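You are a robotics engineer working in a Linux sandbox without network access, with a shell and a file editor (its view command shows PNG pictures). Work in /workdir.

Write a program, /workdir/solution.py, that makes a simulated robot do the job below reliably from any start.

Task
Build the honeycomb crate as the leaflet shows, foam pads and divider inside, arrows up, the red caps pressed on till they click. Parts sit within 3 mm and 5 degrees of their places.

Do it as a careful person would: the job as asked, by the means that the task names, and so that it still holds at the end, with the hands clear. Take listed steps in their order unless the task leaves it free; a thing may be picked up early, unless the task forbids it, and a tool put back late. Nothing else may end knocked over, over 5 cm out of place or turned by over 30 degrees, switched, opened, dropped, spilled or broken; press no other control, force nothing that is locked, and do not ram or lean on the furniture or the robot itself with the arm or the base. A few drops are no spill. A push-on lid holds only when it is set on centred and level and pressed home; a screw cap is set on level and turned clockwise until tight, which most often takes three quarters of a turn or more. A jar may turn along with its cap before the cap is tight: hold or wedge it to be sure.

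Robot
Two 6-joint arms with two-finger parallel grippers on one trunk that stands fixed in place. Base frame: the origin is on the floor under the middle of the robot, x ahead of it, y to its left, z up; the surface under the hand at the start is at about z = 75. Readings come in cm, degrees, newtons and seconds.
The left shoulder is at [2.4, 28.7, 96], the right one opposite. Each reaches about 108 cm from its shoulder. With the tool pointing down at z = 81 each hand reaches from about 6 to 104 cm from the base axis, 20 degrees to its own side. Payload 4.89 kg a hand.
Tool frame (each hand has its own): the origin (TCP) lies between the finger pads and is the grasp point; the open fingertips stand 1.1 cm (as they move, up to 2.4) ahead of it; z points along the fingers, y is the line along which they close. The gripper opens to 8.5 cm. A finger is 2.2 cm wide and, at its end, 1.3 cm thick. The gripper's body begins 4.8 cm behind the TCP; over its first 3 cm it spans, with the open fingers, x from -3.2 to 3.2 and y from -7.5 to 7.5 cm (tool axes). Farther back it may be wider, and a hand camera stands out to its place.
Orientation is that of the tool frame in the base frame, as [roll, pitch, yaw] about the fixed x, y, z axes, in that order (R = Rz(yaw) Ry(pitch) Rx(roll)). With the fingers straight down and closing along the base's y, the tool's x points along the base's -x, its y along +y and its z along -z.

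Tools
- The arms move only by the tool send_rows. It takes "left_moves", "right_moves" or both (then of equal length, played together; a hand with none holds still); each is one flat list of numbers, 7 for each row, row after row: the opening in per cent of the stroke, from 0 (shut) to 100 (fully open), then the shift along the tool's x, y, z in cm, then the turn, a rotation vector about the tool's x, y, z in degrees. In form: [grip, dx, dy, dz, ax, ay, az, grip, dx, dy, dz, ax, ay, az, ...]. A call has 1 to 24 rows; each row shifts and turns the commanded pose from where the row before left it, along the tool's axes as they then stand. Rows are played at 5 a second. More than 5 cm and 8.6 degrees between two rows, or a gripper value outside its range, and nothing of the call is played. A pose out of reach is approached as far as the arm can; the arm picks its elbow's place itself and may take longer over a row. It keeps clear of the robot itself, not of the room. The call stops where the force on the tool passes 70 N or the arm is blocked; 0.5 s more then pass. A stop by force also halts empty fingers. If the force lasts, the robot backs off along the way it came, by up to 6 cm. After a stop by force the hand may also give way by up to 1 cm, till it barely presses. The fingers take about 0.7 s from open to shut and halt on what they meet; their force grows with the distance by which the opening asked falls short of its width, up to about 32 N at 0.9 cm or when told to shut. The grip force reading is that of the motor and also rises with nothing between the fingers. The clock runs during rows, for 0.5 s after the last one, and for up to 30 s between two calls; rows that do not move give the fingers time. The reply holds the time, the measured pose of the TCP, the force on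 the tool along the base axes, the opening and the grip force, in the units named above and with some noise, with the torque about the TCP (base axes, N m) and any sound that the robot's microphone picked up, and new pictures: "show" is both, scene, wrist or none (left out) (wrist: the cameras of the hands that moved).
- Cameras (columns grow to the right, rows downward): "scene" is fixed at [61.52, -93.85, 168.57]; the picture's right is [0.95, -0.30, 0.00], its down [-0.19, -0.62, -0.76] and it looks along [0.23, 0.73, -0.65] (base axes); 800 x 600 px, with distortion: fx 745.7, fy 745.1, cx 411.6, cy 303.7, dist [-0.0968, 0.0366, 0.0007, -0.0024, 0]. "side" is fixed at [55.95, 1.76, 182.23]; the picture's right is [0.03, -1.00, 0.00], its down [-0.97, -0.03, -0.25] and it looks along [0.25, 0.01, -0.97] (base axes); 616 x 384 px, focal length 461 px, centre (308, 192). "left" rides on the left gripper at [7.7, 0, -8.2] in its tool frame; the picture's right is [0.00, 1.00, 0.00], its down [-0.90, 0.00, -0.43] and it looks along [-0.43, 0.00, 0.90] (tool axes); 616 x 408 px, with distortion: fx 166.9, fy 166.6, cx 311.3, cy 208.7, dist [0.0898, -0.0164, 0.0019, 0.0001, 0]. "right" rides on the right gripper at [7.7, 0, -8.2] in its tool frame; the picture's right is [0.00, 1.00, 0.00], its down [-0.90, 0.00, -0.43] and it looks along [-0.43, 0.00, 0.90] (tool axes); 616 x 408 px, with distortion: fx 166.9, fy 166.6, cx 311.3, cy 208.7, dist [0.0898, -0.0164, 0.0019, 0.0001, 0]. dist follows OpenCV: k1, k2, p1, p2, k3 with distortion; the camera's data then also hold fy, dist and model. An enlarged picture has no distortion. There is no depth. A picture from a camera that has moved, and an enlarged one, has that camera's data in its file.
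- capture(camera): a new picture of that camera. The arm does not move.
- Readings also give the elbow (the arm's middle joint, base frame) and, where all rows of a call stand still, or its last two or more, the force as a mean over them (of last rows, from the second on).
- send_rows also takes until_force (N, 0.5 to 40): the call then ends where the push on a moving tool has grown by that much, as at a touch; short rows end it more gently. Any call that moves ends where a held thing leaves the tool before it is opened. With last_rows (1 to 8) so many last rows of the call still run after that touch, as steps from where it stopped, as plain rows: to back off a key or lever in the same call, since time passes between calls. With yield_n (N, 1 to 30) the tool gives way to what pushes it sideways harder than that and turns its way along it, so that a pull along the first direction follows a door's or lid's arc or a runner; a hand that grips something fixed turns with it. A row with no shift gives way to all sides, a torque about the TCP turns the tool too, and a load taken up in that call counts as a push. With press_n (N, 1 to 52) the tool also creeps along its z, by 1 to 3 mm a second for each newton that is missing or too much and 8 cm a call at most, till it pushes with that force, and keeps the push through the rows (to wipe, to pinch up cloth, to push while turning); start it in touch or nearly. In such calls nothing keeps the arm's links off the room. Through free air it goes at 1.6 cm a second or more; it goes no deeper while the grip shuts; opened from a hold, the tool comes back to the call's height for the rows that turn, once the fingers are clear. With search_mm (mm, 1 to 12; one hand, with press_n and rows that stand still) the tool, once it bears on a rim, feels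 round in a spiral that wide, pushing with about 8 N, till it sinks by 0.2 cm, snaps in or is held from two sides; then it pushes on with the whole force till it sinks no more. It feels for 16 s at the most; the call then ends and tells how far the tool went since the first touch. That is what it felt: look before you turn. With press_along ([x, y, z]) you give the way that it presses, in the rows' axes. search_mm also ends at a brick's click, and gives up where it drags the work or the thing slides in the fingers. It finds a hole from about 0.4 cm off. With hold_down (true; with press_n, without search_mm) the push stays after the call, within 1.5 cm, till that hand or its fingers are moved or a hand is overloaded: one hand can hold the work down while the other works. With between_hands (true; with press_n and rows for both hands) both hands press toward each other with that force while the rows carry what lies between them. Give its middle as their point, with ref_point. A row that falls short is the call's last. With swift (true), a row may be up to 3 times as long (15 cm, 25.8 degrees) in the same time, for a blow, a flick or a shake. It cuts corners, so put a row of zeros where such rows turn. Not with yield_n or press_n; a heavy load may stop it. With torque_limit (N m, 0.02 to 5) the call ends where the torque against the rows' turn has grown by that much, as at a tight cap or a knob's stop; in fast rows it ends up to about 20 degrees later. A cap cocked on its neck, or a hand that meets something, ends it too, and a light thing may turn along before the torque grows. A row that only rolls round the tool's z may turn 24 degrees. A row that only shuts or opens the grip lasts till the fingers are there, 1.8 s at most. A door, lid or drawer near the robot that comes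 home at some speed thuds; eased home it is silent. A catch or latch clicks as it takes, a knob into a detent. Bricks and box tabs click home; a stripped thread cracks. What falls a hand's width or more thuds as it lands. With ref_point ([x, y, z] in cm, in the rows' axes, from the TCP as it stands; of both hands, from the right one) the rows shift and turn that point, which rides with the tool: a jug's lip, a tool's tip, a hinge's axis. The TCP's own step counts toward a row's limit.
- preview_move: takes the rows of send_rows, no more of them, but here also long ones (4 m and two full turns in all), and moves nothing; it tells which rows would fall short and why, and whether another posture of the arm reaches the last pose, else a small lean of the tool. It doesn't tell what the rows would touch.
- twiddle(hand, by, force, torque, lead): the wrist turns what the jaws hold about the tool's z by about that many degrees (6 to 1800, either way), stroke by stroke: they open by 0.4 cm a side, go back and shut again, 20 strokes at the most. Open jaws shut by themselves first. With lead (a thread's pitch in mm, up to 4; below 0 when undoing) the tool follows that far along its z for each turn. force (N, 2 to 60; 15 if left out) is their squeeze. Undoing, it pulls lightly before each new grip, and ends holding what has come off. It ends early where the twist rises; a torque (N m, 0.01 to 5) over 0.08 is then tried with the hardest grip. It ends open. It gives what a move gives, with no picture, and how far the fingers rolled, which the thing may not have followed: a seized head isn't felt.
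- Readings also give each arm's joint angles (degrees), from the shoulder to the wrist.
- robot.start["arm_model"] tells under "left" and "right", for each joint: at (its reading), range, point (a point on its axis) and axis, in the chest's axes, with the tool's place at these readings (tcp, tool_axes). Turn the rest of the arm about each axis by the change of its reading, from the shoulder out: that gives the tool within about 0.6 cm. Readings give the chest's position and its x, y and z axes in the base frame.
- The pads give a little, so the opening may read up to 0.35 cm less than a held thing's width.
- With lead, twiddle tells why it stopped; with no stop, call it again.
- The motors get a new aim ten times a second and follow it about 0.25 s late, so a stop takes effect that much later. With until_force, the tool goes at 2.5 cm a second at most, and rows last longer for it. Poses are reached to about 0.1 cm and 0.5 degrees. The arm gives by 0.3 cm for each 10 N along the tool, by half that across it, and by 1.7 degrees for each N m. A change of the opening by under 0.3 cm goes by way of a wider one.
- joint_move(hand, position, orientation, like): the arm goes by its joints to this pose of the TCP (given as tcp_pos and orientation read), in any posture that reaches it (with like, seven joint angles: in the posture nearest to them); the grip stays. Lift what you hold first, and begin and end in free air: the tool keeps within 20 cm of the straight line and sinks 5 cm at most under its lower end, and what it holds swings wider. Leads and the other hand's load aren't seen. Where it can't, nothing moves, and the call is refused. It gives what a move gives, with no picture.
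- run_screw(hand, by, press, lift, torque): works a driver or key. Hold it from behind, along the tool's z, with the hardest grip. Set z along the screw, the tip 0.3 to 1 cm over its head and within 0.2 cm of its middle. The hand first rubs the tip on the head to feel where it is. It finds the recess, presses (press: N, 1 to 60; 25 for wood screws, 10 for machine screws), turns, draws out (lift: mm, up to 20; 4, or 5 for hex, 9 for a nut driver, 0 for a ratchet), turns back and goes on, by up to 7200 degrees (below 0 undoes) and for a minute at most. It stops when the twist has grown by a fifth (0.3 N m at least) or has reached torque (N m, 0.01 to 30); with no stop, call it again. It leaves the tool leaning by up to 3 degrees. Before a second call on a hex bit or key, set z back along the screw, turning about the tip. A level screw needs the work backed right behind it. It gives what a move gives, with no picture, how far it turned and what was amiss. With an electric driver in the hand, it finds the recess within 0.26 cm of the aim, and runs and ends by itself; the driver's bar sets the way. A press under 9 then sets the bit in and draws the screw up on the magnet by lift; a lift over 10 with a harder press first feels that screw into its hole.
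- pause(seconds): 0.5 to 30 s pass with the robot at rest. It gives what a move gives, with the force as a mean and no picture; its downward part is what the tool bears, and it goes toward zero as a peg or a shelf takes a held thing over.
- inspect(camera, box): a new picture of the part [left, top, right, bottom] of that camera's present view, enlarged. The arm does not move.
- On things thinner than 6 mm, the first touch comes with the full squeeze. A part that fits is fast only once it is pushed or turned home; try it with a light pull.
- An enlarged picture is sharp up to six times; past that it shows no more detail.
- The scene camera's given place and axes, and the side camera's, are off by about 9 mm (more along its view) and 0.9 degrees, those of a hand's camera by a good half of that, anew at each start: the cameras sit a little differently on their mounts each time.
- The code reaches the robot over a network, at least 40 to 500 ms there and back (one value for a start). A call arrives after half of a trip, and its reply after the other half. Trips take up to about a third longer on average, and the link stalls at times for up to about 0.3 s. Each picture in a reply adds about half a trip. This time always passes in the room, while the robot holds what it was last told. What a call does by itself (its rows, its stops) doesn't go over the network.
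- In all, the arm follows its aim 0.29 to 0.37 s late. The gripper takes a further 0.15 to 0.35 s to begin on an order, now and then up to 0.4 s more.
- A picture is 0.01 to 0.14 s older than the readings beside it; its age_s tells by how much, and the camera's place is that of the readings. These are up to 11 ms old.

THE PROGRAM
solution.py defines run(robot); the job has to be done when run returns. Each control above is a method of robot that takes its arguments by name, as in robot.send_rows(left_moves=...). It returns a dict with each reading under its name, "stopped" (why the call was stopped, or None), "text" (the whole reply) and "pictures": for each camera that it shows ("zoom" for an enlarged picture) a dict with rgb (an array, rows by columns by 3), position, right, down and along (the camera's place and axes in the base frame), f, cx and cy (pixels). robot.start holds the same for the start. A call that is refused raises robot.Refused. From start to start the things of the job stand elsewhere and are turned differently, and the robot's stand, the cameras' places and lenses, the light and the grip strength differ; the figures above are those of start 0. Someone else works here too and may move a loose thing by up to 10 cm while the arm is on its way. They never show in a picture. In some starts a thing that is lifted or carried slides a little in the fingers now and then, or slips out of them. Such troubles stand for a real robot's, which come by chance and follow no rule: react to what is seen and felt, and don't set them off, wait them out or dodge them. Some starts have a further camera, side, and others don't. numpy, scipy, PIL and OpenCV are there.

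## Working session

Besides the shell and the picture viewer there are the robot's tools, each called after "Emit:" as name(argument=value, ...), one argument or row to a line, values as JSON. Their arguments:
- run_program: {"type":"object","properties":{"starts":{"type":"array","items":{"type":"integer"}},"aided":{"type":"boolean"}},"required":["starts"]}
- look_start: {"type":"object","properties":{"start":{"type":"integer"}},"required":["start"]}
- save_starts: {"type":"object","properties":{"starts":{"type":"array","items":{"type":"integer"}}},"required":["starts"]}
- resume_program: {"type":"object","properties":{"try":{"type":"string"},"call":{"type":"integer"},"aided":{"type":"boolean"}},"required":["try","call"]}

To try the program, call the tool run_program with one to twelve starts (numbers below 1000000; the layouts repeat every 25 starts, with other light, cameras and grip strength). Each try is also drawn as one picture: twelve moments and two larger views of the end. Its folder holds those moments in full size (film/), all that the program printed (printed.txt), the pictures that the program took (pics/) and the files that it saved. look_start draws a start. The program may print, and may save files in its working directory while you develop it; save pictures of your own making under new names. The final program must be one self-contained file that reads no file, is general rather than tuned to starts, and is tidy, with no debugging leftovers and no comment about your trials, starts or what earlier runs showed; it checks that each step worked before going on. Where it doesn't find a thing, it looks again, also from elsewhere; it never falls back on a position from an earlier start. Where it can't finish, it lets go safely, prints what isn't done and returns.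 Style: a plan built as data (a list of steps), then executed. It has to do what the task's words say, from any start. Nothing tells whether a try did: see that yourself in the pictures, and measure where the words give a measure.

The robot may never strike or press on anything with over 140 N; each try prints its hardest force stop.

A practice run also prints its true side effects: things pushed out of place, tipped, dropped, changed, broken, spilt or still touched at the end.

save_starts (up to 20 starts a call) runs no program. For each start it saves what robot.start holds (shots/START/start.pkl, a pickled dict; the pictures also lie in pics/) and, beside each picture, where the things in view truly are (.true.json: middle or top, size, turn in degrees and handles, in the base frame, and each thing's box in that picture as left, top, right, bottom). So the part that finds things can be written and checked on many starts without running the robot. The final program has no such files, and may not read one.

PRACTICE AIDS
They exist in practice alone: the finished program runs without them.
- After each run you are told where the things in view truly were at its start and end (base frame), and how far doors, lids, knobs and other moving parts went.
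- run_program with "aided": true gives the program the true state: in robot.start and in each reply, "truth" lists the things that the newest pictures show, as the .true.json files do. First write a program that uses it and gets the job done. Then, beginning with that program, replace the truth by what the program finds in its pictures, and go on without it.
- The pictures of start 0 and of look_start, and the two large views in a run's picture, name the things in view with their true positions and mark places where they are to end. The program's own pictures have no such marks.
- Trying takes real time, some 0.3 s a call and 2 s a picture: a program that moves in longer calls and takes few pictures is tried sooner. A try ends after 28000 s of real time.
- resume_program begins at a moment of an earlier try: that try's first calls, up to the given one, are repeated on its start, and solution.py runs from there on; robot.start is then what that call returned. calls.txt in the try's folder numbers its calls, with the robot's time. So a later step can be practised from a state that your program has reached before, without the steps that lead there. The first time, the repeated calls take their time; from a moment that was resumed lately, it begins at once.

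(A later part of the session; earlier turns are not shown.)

```bash
mkdir -p /workdir/dev; cd /workdir; cat > dev/lib0.py <<'E'
import math, pickle
import numpy as np
import cv2
from scipy.spatial.transform import Rotation as Rot

DOWN = np.diag([-1.0, 1.0, -1.0])
def rz(a): return Rot.from_euler('z', a, degrees=True).as_matrix()
def ry(a): return Rot.from_euler('y', a, degrees=True).as_matrix()
def rx(a): return Rot.from_euler('x', a, degrees=True).as_matrix()

class Bot:
    def __init__(s, robot):
        s.r = robot
        s.last = robot.start
        s.grip = {h: min(100, s.last[h+'_width']/8.5*100) for h in ('left','right')}
        s.n = 0
    def pose(s, h):
        return np.array(s.last[h+'_tcp_pos'], float), Rot.from_euler('xyz', s.last[h+'_orientation'], degrees=True).as_matrix()
    def rows(s, h, p1, R1, grip, step=4.5, turn=8.0, nmin=1):
        p0, R0 = s.pose(h)
        p1 = np.array(p1, float)
        rv = Rot.from_matrix(R0.T @ R1).as_rotvec(degrees=True)
        n = max(nmin, int(math.ceil(max(np.linalg.norm(p1-p0)/step, np.linalg.norm(rv)/turn))))
        out = []
        R = R0
        for i in range(n):
            d = R.T @ (p1-p0)/n
            out.append([grip, *d, *(rv/n)])
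            R = R @ Rot.from_rotvec(rv/n, degrees=True).as_matrix()
        return out
    def move(s, h, p, R=None, grip=None, step=4.5, turn=8.0, **kw):
        if R is None: R = s.pose(h)[1]
        if grip is None: grip = s.grip[h]
        s.grip[h] = grip
        rows = s.rows(h, p, R, grip, step, turn)
        while rows:
            part, rows = rows[:24], rows[24:]
            s.last = s.r.send_rows(**{h+'_moves': [float(v) for r in part for v in r]}, **kw)
            if s.last['stopped']:
                print('STOP', s.last['stopped']); break
        return s.last
    def setgrip(s, h, g, n=1):
        s.grip[h] = g
        s.last = s.r.send_rows(**{h+'_moves': [g,0,0,0,0,0,0]*n})
        return s.last
    def save(s, name, pic):
        cv2.imwrite(name+'.png', pic['rgb'][:, :, ::-1])
        pickle.dump({'pic':pic, 'state':{k:v for k,v in s.last.items() if k!='pictures'}}, open(name+'.pkl','wb'))
    def cap(s, cam, name):
        r = s.r.capture(camera=cam)
        pic = r['pictures'][cam]
        s.save(name, pic); return pic
    def zoom(s, cam, box, name):
        r = s.r.inspect(camera=cam, box=[int(b) for b in box])
        pic = r['pictures']['zoom']
        s.save(name, pic); return pic
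E
cat dev/lib0.py > solution.py; cat >> solution.py <<'E'

def run(robot):
    b = Bot(robot)
    b.move('right', [55,-45,110], DOWN)
    b.zoom('scene', [420,100,650,360], 'leaf_scene')
    print(b.last['text'])
    r = robot.inspect(camera='side', box=[160,0,370,115]); print(r['text']); print({k:v for k,v in r['pictures']['zoom'].items() if k!='rgb'}, r['pictures']['zoom']['rgb'].shape)
    b.save('leaf_side', r['pictures']['zoom'])
    b.zoom('side', [230,170,365,275], 'base_side')
    b.zoom('side', [360,130,490,275], 'rack_side')
    b.zoom('scene', [400,330,500,495], 'posts_scene')
    b.zoom('scene', [270,350,430,540], 'rack_scene')
    b.move('left', [88,8,108], ry(-25) @ DOWN)
    print(b.last['text'])
    b.cap('left', 'leaf_left')
    b.zoom('left', [200,60,420,260], 'leaf_left_z')
    b.move('left', [76,5,95], DOWN)
    b.cap('left', 'base_left')
    b.zoom('left', [200,90,420,260], 'base_left_z')
    b.move('left', [76,36,95], DOWN)
    b.cap('left', 'lid_left')
    b.move('right', [95,-23,100], DOWN)
    print(b.last['text'])
    b.cap('right', 'posts_right')
    b.zoom('right', [230,80,390,210], 'posts_right_z')
    b.move('right', [78,-24,100], DOWN)
    b.cap('right', 'rack_right')
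E
```

```text
(no output)
```

Emit:
run_program(
  starts=[0],
  aided=true,
)

```text
start 0: the program ran to its end; ended at 21 s after 20 calls; force stops 0; side effects: none; picture: runs/004_start0/film.png
truly, at the start (base frame, cm): corner post middle [90.5, -16.0, 82.1], turned -90.0 degrees; corner post middle [90.5, -20.0, 82.1], turned 0.0 degrees; corner post middle [89.5, -25.0, 82.1], turned 90.0 degrees; corner post middle [89.5, -31.0, 82.1], turned 180.0 degrees; short wall middle [66.4, -24.5, 80.8], turned -90.0 degrees; short wall middle [69.7, -24.5, 80.8], turned -90.0 degrees; white divider middle [73.0, -24.5, 80.0], turned -90.0 degrees; long wall middle [76.3, -24.5, 80.8], turned -90.0 degrees; long wall middle [79.6, -24.5, 80.8], turned -90.0 degrees; foam pad middle [89.0, 31.0, 76.0], turned -90.0 degrees; foam pad middle [97.9, 31.8, 76.0], turned -91.0 degrees; crate lid middle [75.2, 37.7, 77.2], turned -89.0 degrees; corner cap middle [91.2, 17.8, 75.9], turned -25.0 degrees; corner cap middle [91.8, 8.1, 75.9], turned -12.0 degrees; corner cap middle [91.0, 1.1, 75.9], turned 27.0 degrees; corner cap middle [93.0, -4.8, 75.9], turned 6.0 degrees
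truly, at the end (base frame, cm): corner post middle [90.5, -16.0, 82.1], turned -90.0 degrees; corner post middle [90.5, -20.0, 82.1], turned 0.0 degrees; corner post middle [89.5, -25.0, 82.1], turned 90.0 degrees; corner post middle [89.5, -31.0, 82.1], turned 180.0 degrees; short wall middle [66.4, -24.5, 80.8], turned -90.0 degrees; short wall middle [69.7, -24.5, 80.8], turned -90.0 degrees; white divider middle [73.0, -24.5, 80.0], turned -90.0 degrees; long wall middle [76.3, -24.5, 80.8], turned -90.0 degrees; long wall middle [79.6, -24.5, 80.8], turned -90.0 degrees; foam pad middle [89.0, 31.0, 76.0], turned -90.0 degrees; foam pad middle [97.9, 31.8, 76.0], turned -91.0 degrees; crate lid middle [75.2, 37.7, 77.2], turned -89.0 degrees; corner cap middle [91.2, 17.8, 75.9], turned -25.0 degrees; corner cap middle [91.8, 8.1, 75.9], turned -12.0 degrees; corner cap middle [91.0, 1.1, 75.9], turned 27.0 degrees; corner cap middle [93.0, -4.8, 75.9], turned 6.0 degrees
angles: [15.2, 5.7, 0.0, 87.4, 93.1, 90.0, 15.2]
left_elbow: [9.93, 40.23, 138.38]
right_tcp_pos: [54.88, -44.94, 109.97]
right_orientation: [180.0, 0.2, -180.0]
right_ft_force: [0.6, 0.5, -0.6]
right_moment: [0.02, -0.04, -0.03]
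right_width: 8.51
right_gripper_force: 0.0
right_joint angles: [-19.4, -2.7, 0.0, 99.0, 96.6, 90.0, -19.4]
right_elbow: [4.44, -40.79, 138.4]
right joints allow a turn about the tool's z of: [190.0, -150.0]
chest position: [0.01, -0.01, 95.98]
chest axes: [[1.0, -0.0001, 0.0], [0.0001, 1.0, 0.0], [0.0, 0.0, 1.0]]
2.93 times; it has an f, cx and cy of its own
{'position': array([ 55.95,   1.76, 182.23]), 'right': array([ 0.0348, -0.9994,  0.    ]), 'down': array([-0.9688, -0.0337, -0.2457]), 'along': array([ 0.2455,  0.0085, -0.9693]), 'f': 1351.3, 'cx': 434.1, 'cy': 563.2, 'age_s': 0.036} (384, 616, 3)
clock: 7.3
left_tcp_pos: [87.85, 7.87, 107.84]
left_orientation: [179.9, 24.8, 179.8]
left_ft_force: [-0.5, -0.2, 0.3]
left_moment: [0.03, 0.0, 0.02]
left_width: 8.53
left_gripper_force: 0.2
left_joint angles: [15.7, 44.8, 0.0, 45.9, 114.7, 96.6, 14.2]
left_elbow: [34.66, 33.13, 126.21]
right_tcp_pos: [54.9, -44.93, 109.97]
right_orientation: [-179.8, 0.1, -180.0]
right_ft_force: [-0.2, 0.9, 0.7]
right_moment: [0.01, 0.0, -0.02]
right_width: 8.51
right_gripper_force: 0.1
right_joint angles: [-19.2, -2.5, 0.0, 98.8, 96.5, 90.1, -19.2]
right_elbow: [4.66, -40.88, 138.54]
left joints allow a turn about the tool's z of: [190.0, -160.0]
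chest position: [0.01, -0.02, 95.98]
chest axes: [[1.0, -0.0001, 0.0001], [0.0001, 1.0, 0.0001], [-0.0001, -0.0001, 1.0]]
clock: 17.0
left_tcp_pos: [75.72, 36.28, 95.14]
left_orientation: [180.0, -0.2, -179.9]
left_ft_force: [0.0, 0.8, -0.1]
left_moment: [-0.03, -0.01, 0.02]
left_width: 8.53
left_gripper_force: 0.0
left_joint angles: [-6.3, 30.9, 0.0, 78.7, 109.4, 90.0, -6.3]
left_elbow: [27.78, 43.82, 132.23]
right_tcp_pos: [91.72, -24.6, 100.69]
right_orientation: [179.9, 0.0, 180.0]
right_ft_force: [0.0, 0.9, -0.2]
right_moment: [-0.03, -0.01, 0.02]
right_width: 8.51
right_gripper_force: 0.0
right_joint angles: [2.6, 68.5, 0.0, 1.7, 70.2, 89.9, 2.6]
right_elbow: [45.61, -39.54, 111.61]
right hand out of reach, approached as far as the arm can: row 11 (row 11: joint 3 at its end (1 is at the shoulder); short by 3.7 cm and 0.0 degrees)
right joints allow a turn about the tool's z of: [170.0, -170.0]
chest position: [0.01, 0.0, 95.98]
chest axes: [[1.0, 0.0001, 0.0], [-0.0001, 1.0, 0.0], [0.0, 0.0, 1.0]]
```

```bash
cd /workdir; ls -R runs/004_start0 | head -80; cat runs/004_start0/calls.txt
```

```text
runs/004_start0:
base_left.pkl
base_left.png
base_left_z.pkl
base_left_z.png
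base_side.pkl
base_side.png
calls.txt
film
film.png
leaf_left.pkl
leaf_left.png
leaf_left_z.pkl
leaf_left_z.png
leaf_scene.pkl
leaf_scene.png
leaf_side.pkl
leaf_side.png
lid_left.pkl
lid_left.png
pics
posts_right.pkl
posts_right.png
posts_right_z.pkl
posts_right_z.png
posts_scene.pkl
posts_scene.png
printed.txt
rack_right.pkl
rack_right.png
rack_scene.pkl
rack_scene.png
rack_side.pkl
rack_side.png
solution.py

runs/004_start0/film:
00_0s.png
01_0s.png
02_7s.png
03_7s.png
04_7s.png
05_13s.png
06_13s.png
07_20s.png
08_20s.png
09_20s.png
10_21s.png
11_21s.png

runs/004_start0/pics:
000_left.json
000_left.png
000_right.json
000_right.png
000_scene.json
000_scene.png
000_side.json
000_side.png
002_zoom.json
002_zoom.png
003_zoom.json
003_zoom.png
004_zoom.json
004_zoom.png
005_zoom.json
005_zoom.png
006_zoom.json
006_zoom.png
007_zoom.json
007_zoom.png
010_left.json
010_left.png
011_zoom.json
011_zoom.png
013_left.json
013_left.png
014_zoom.json
014_zoom.png
017_left.json
1 1.7 s send_rows
2 2.1 s inspect
3 2.6 s inspect
4 3.1 s inspect
5 3.5 s inspect
6 4.0 s inspect
7 4.5 s inspect
8 7.3 s send_rows
9 7.6 s capture
10 8.1 s inspect
11 10.0 s send_rows
12 10.3 s capture
13 10.8 s inspect
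14 13.3 s send_rows
15 13.6 s capture
16 17.0 s send_rows
17 17.3 s capture
18 17.8 s inspect
19 19.8 s send_rows
20 20.1 s capture
```

View /workdir/runs/004_start0/film.png

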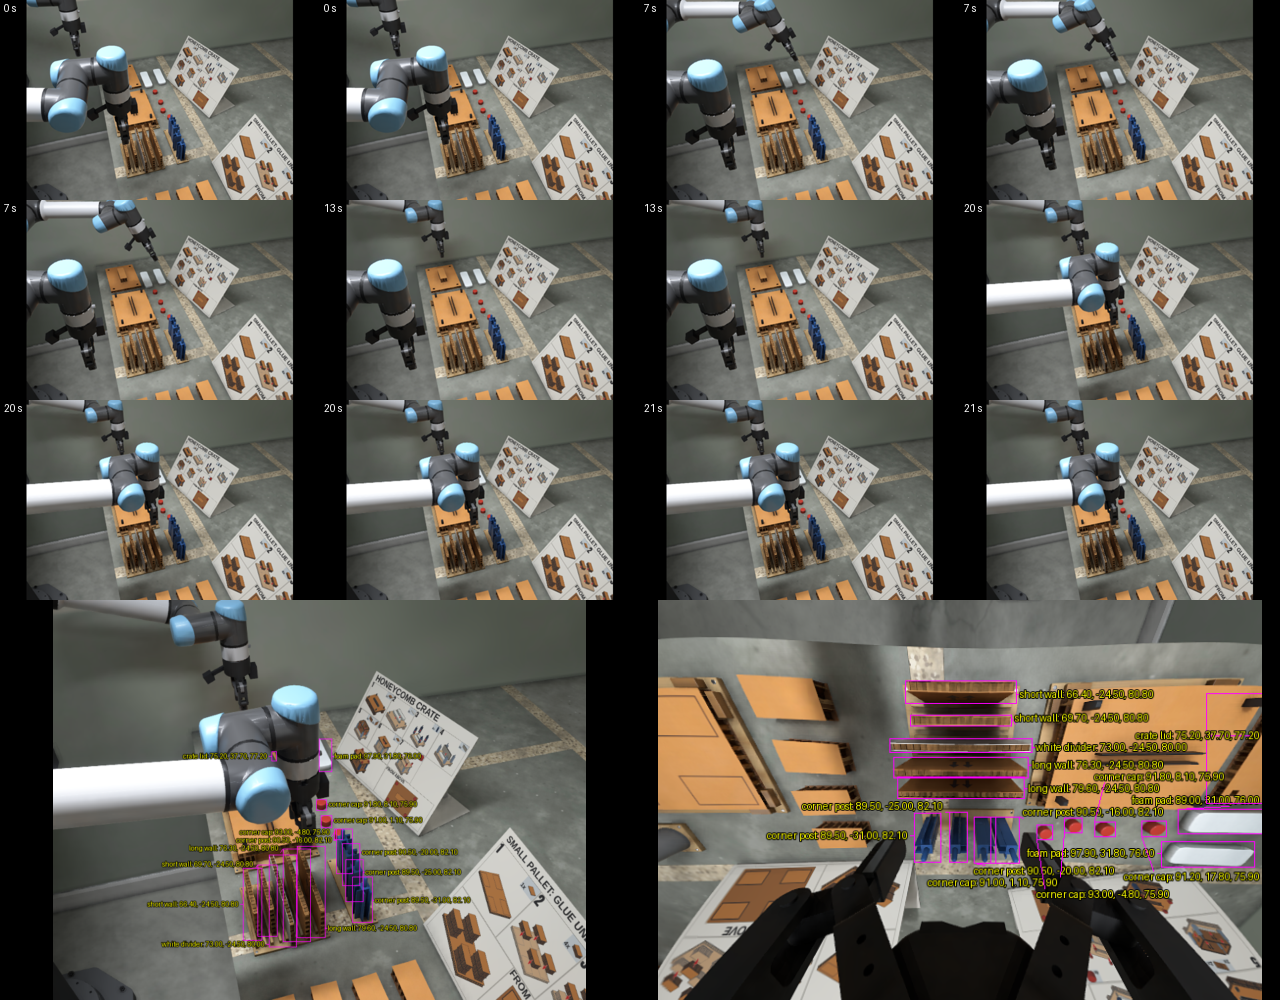

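View /workdir/runs/004_start0/leaf_scene.png

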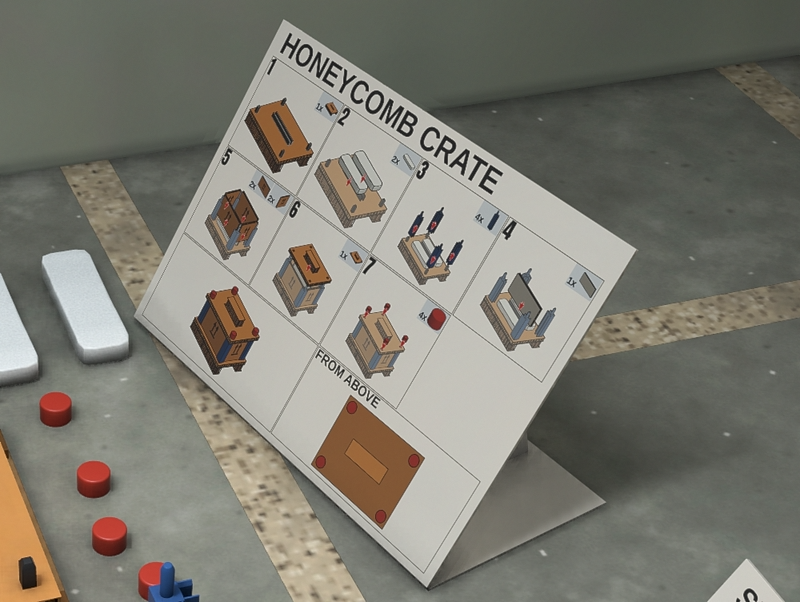

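View /workdir/runs/004_start0/leaf_left.png

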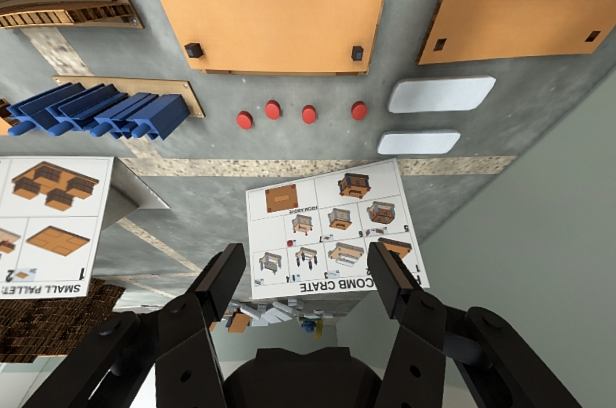

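View /workdir/runs/004_start0/base_left_z.png

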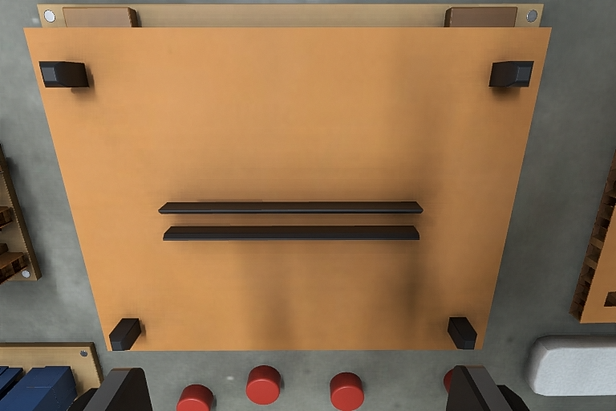

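View /workdir/runs/004_start0/posts_right_z.png

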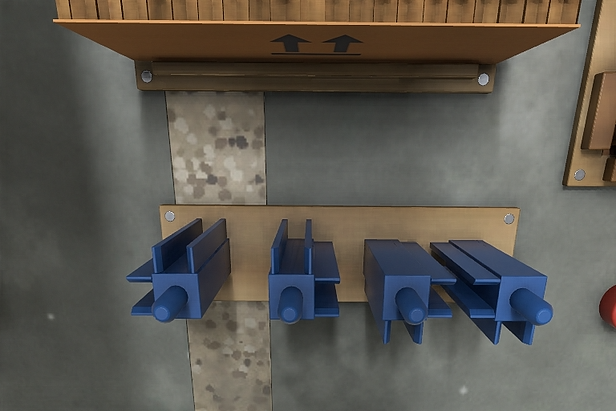

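View /workdir/runs/004_start0/rack_scene.png

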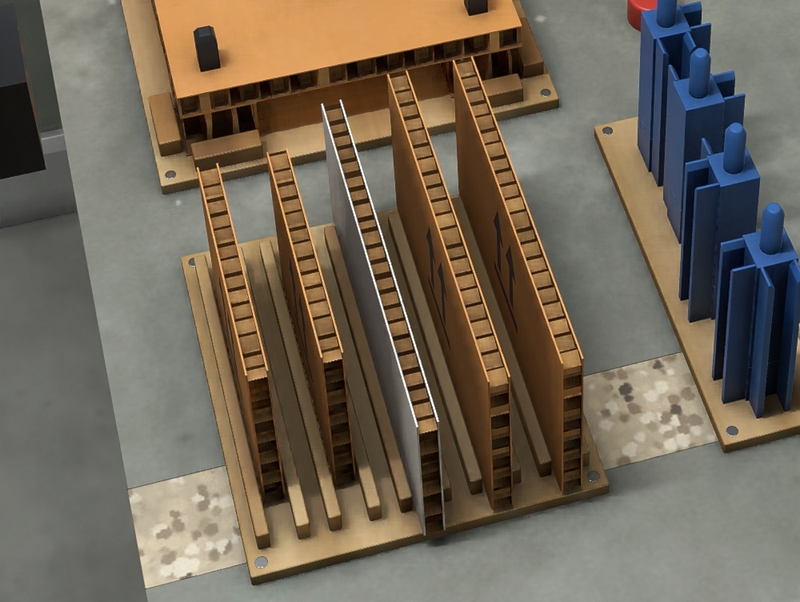

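```bash
cd /workdir; cat dev/lib0.py > solution.py; cat >> solution.py <<'E'

def run(robot):
    b = Bot(robot)
    b.move('right', [55,-45,110], DOWN)
    b.move('left', [96,12,108], ry(-14) @ DOWN)
    print(b.last['text'])
    b.cap('left', 'leaf_left')
    for i,(x,y) in enumerate([(x,y) for y in (150,205,260) for x in (200,280,360)]):
        b.zoom('left', [x,y,x+103,y+68], f'leaf{i}')
    b.move('left', [60,25,110], DOWN)
    for i,(x,y) in enumerate([(455,115),(510,145),(545,180),(440,185),(480,215)]):
        b.zoom('scene', [x-15,y,x+90,y+80], f'leafs{i}')
    b.zoom('scene', [290,180,400,270], 'lid_scene')
    b.zoom('scene', [260,270,410,400], 'base_scene')
    b.zoom('scene', [360,260,460,370], 'caps_scene')
E
```

```text
(no output)
```

Emit:
run_program(
  starts=[0],
  aided=true,
)

```text
start 0: the program ran to its end; ended at 18 s after 21 calls; force stops 0; side effects: none; picture: runs/005_start0/film.png
truly, at the start (base frame, cm): corner post middle [90.5, -16.0, 82.1], turned -90.0 degrees; corner post middle [90.5, -20.0, 82.1], turned 0.0 degrees; corner post middle [89.5, -25.0, 82.1], turned 90.0 degrees; corner post middle [89.5, -31.0, 82.1], turned 180.0 degrees; short wall middle [66.4, -24.5, 80.8], turned -90.0 degrees; short wall middle [69.7, -24.5, 80.8], turned -90.0 degrees; white divider middle [73.0, -24.5, 80.0], turned -90.0 degrees; long wall middle [76.3, -24.5, 80.8], turned -90.0 degrees; long wall middle [79.6, -24.5, 80.8], turned -90.0 degrees; foam pad middle [89.0, 31.0, 76.0], turned -90.0 degrees; foam pad middle [97.9, 31.8, 76.0], turned -91.0 degrees; crate lid middle [75.2, 37.7, 77.2], turned -89.0 degrees; corner cap middle [91.2, 17.8, 75.9], turned -25.0 degrees; corner cap middle [91.8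, 8.1, 75.9], turned -12.0 degrees; corner cap middle [91.0, 1.1, 75.9], turned 27.0 degrees; corner cap middle [93.0, -4.8, 75.9], turned 6.0 degrees
truly, at the end (base frame, cm): corner post middle [90.5, -16.0, 82.1], turned -90.0 degrees; corner post middle [90.5, -20.0, 82.1], turned 0.0 degrees; corner post middle [89.5, -25.0, 82.1], turned 90.0 degrees; corner post middle [89.5, -31.0, 82.1], turned 180.0 degrees; short wall middle [66.4, -24.5, 80.8], turned -90.0 degrees; short wall middle [69.7, -24.5, 80.8], turned -90.0 degrees; white divider middle [73.0, -24.5, 80.0], turned -90.0 degrees; long wall middle [76.3, -24.5, 80.8], turned -90.0 degrees; long wall middle [79.6, -24.5, 80.8], turned -90.0 degrees; foam pad middle [89.0, 31.0, 76.0], turned -90.0 degrees; foam pad middle [97.9, 31.8, 76.0], turned -91.0 degrees; crate lid middle [75.2, 37.7, 77.2], turned -89.0 degrees; corner cap middle [91.2, 17.8, 75.9], turned -25.0 degrees; corner cap middle [91.8, 8.1, 75.9], turned -12.0 degrees; corner cap middle [91.0, 1.1, 75.9], turned 27.0 degrees; corner cap middle [93.0, -4.8, 75.9], turned 6.0 degrees
clock: 4.9
left_tcp_pos: [91.05, 12.22, 108.44]
left_orientation: [-180.0, 12.6, 180.0]
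left_ft_force: [-0.9, 0.0, 0.3]
left_moment: [0.01, -0.04, 0.01]
left_width: 8.53
left_gripper_force: 0.2
left_joint angles: [11.4, 64.6, 0.0, 1.9, 78.8, 92.5, 11.2]
left_elbow: [43.56, 33.63, 114.31]
left hand out of reach, approached as far as the arm can: row 9 (row 9: joint 3 at its end (1 is at the shoulder); short by 0.6 cm and 0.0 degrees)
right_tcp_pos: [54.92, -44.88, 109.95]
right_orientation: [-179.9, 0.1, -180.0]
right_ft_force: [-0.3, 1.0, 0.7]
right_moment: [0.0, 0.0, -0.02]
right_width: 8.51
right_gripper_force: 0.1
right_joint angles: [-19.2, -2.5, 0.0, 98.8, 96.5, 90.1, -19.2]
right_elbow: [4.66, -40.88, 138.54]
left joints allow a turn about the tool's z of: [180.0, -160.0]
chest position: [-0.0, -0.02, 95.98]
chest axes: [[1.0, 0.0, 0.0001], [0.0, 1.0, 0.0001], [-0.0001, -0.0001, 1.0]]
```

```bash
cd /workdir/runs/005_start0; python3 -c "
import cv2,numpy as np
ims=[cv2.imread(f'leaf{i}.png')[::-1,::-1] for i in range(9)]
h=min(i.shape[0] for i in ims); w=min(i.shape[1] for i in ims)
ims=[i[:h,:w] for i in ims][::-1]
cv2.imwrite('m.png',np.vstack([np.hstack(ims[k*3:k*3+3]) for k in range(3)]))
ims=[cv2.imread(f'leafs{i}.png') for i in range(4)]
h=min(i.shape[0] for i in ims); w=min(i.shape[1] for i in ims)
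ims=[i[:h,:w] for i in ims]
cv2.imwrite('m2.png',np.vstack([np.hstack(ims[k*2:k*2+2]) for k in range(2)]))
"
```

```text
(no output)
```

View /workdir/runs/005_start0/m.png

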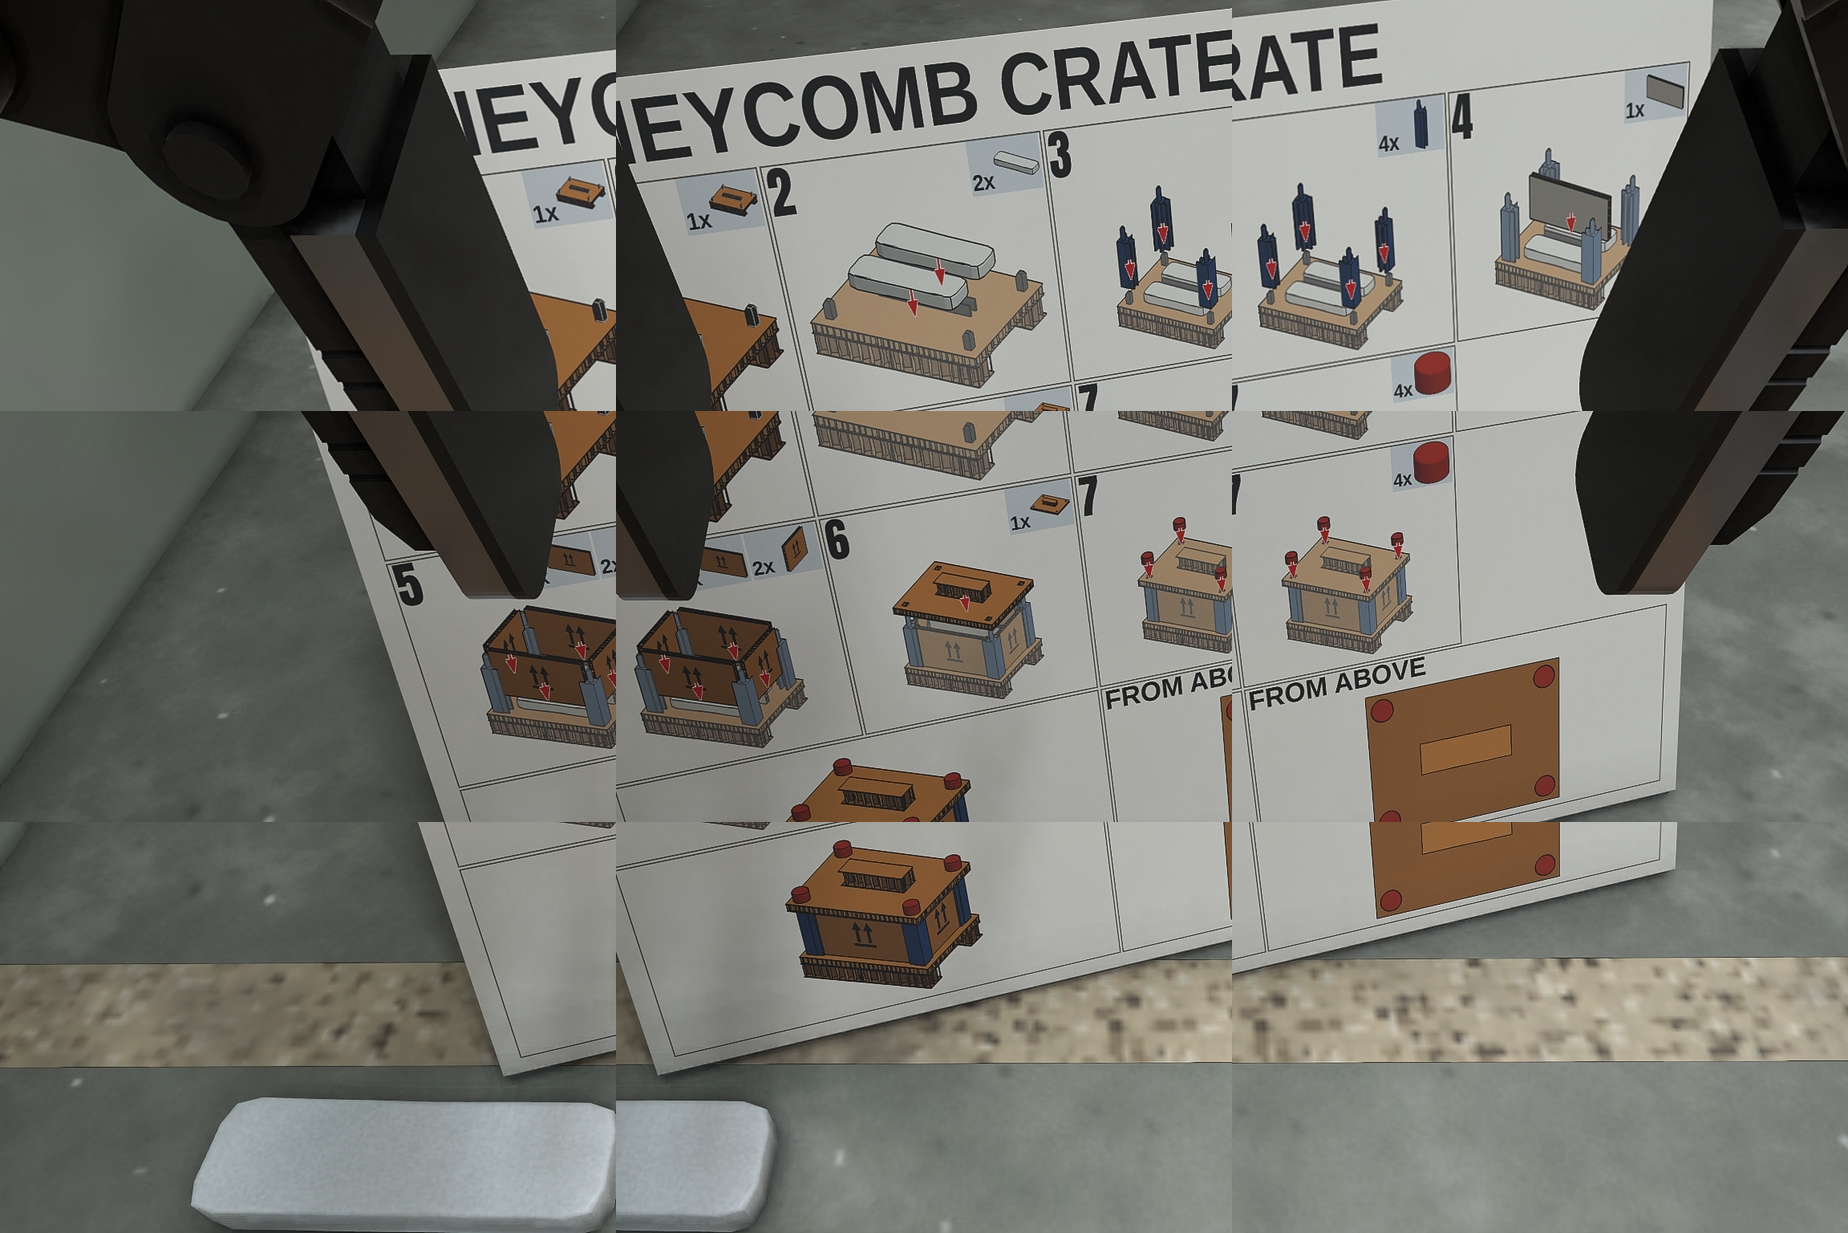

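View /workdir/runs/005_start0/m2.png

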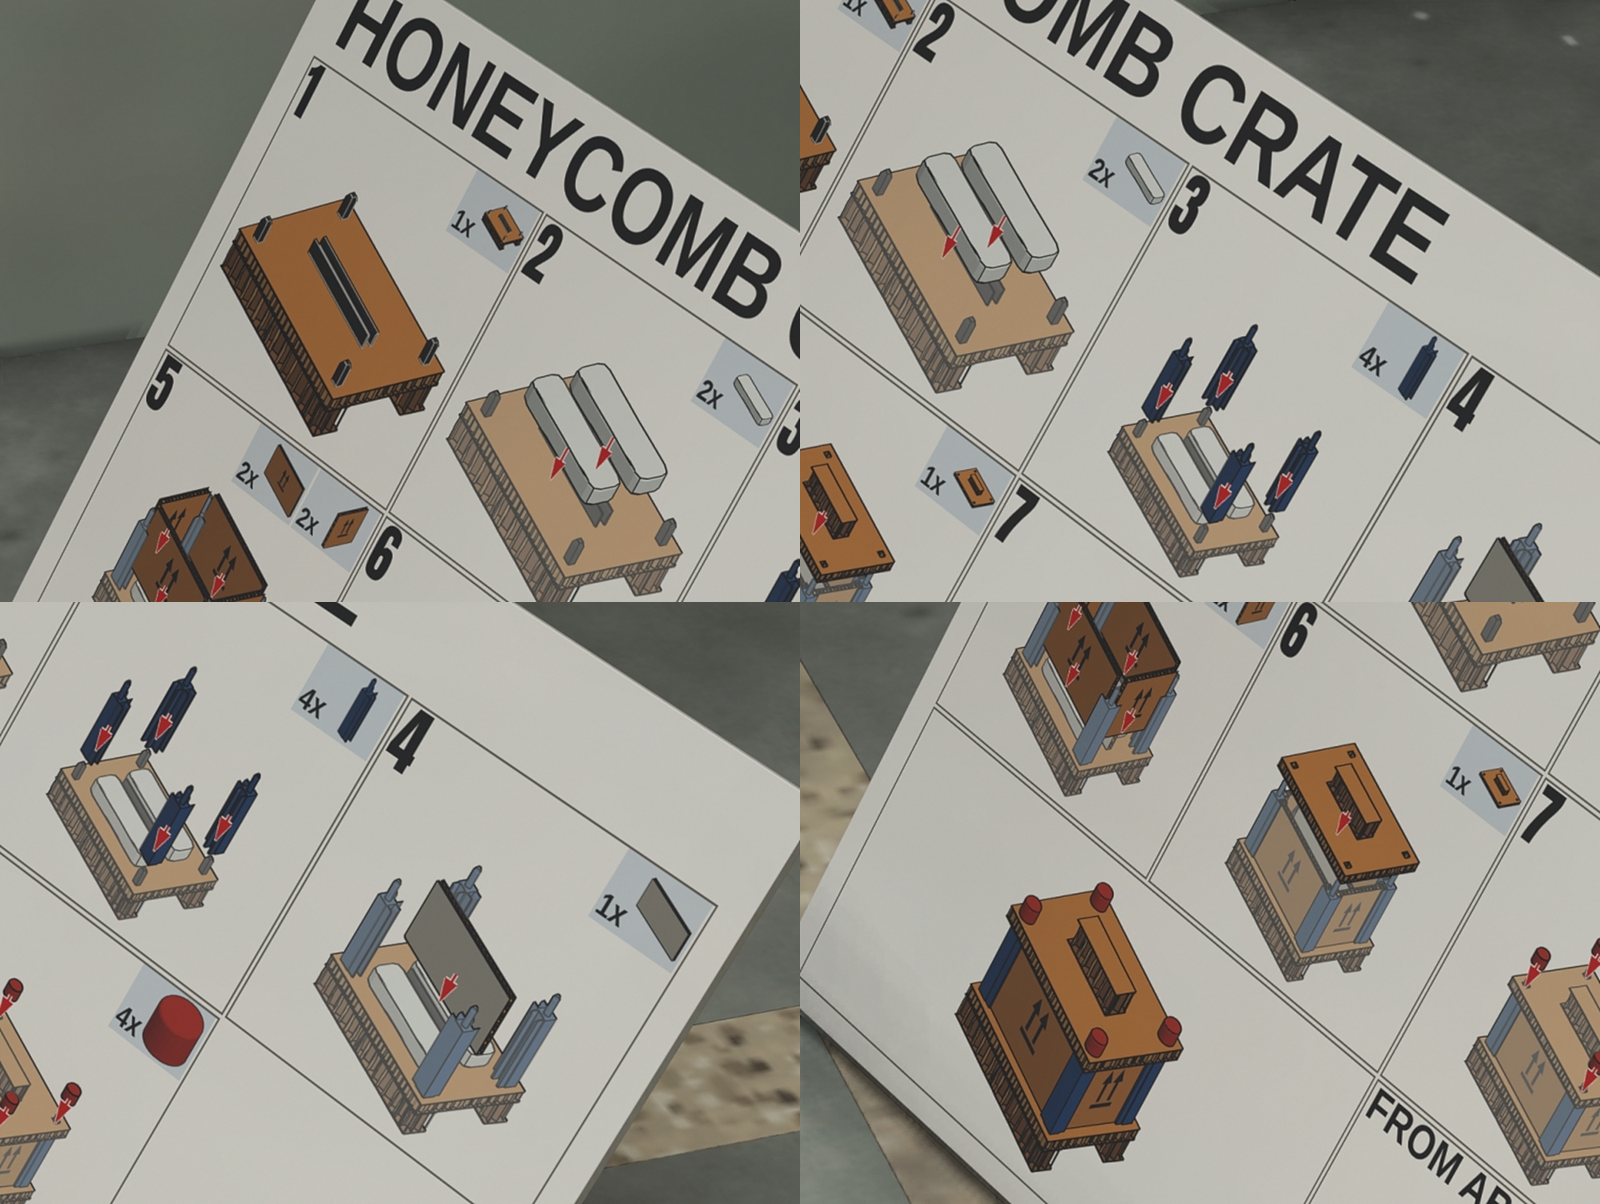

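```bash
cd /workdir; python3 -c "
import cv2,numpy as np,pickle
ims=[]
for s in range(25):
    d=pickle.load(open(f'shots/{s}/start.pkl','rb'))
    ims.append(d['pictures']['side']['rgb'][:,:,::-1])
    if s<8: print(s, {k:(v['rgb'].shape, v['f'], v['cx'], v['cy'], v.get('dist'), v.get('model')) for k,v in d['pictures'].items() if k in('left','right')})
ims=[cv2.resize(i,(400,250),interpolation=cv2.INTER_AREA) for i in ims]
cv2.imwrite('pics/m_side.png',np.vstack([np.hstack(ims[k*5:k*5+5]) for k in range(5)]))
ims=[]
for s in range(25):
    d=pickle.load(open(f'shots/{s}/start.pkl','rb'))
    ims.append(d['pictures']['right']['rgb'][:,:,::-1])
ims=[cv2.resize(i,(400,265),interpolation=cv2.INTER_AREA) for i in ims]
cv2.imwrite('pics/m_right.png',np.vstack([np.hstack(ims[k*5:k*5+5]) for k in range(5)]))
"
```

```text
0 {'right': ((408, 616, 3), 166.9, 311.3, 208.7, array([ 0.0898, -0.0164,  0.0019,  0.0001,  0.    ]), 'radial'), 'left': ((408, 616, 3), 166.9, 311.3, 208.7, array([ 0.0898, -0.0164,  0.0019,  0.0001,  0.    ]), 'radial')}
1 {'right': ((408, 616, 3), 166.9, 311.3, 208.7, array([ 0.0898, -0.0164,  0.0019,  0.0001,  0.    ]), 'radial'), 'left': ((408, 616, 3), 166.9, 311.3, 208.7, array([ 0.0898, -0.0164,  0.0019,  0.0001,  0.    ]), 'radial')}
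2 {'right': ((408, 616, 3), 166.9, 311.3, 208.7, array([ 0.0898, -0.0164,  0.0019,  0.0001,  0.    ]), 'radial'), 'left': ((408, 616, 3), 166.9, 311.3, 208.7, array([ 0.0898, -0.0164,  0.0019,  0.0001,  0.    ]), 'radial')}
3 {'right': ((408, 616, 3), 166.9, 311.3, 208.7, array([ 0.0898, -0.0164,  0.0019,  0.0001,  0.    ]), 'radial'), 'left': ((408, 616, 3), 166.9, 311.3, 208.7, array([ 0.0898, -0.0164,  0.0019,  0.0001,  0.    ]), 'radial')}
4 {'right': ((408, 616, 3), 166.9, 311.3, 208.7, array([ 0.0898, -0.0164,  0.0019,  0.0001,  0.    ]), 'radial'), 'left': ((408, 616, 3), 166.9, 311.3, 208.7, array([ 0.0898, -0.0164,  0.0019,  0.0001,  0.    ]), 'radial')}
5 {'right': ((408, 616, 3), 166.9, 311.3, 208.7, array([ 0.0898, -0.0164,  0.0019,  0.0001,  0.    ]), 'radial'), 'left': ((408, 616, 3), 166.9, 311.3, 208.7, array([ 0.0898, -0.0164,  0.0019,  0.0001,  0.    ]), 'radial')}
6 {'right': ((408, 616, 3), 166.9, 311.3, 208.7, array([ 0.0898, -0.0164,  0.0019,  0.0001,  0.    ]), 'radial'), 'left': ((408, 616, 3), 166.9, 311.3, 208.7, array([ 0.0898, -0.0164,  0.0019,  0.0001,  0.    ]), 'radial')}
7 {'right': ((408, 616, 3), 166.9, 311.3, 208.7, array([ 0.0898, -0.0164,  0.0019,  0.0001,  0.    ]), 'radial'), 'left': ((408, 616, 3), 166.9, 311.3, 208.7, array([ 0.0898, -0.0164,  0.0019,  0.0001,  0.    ]), 'radial')}
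```

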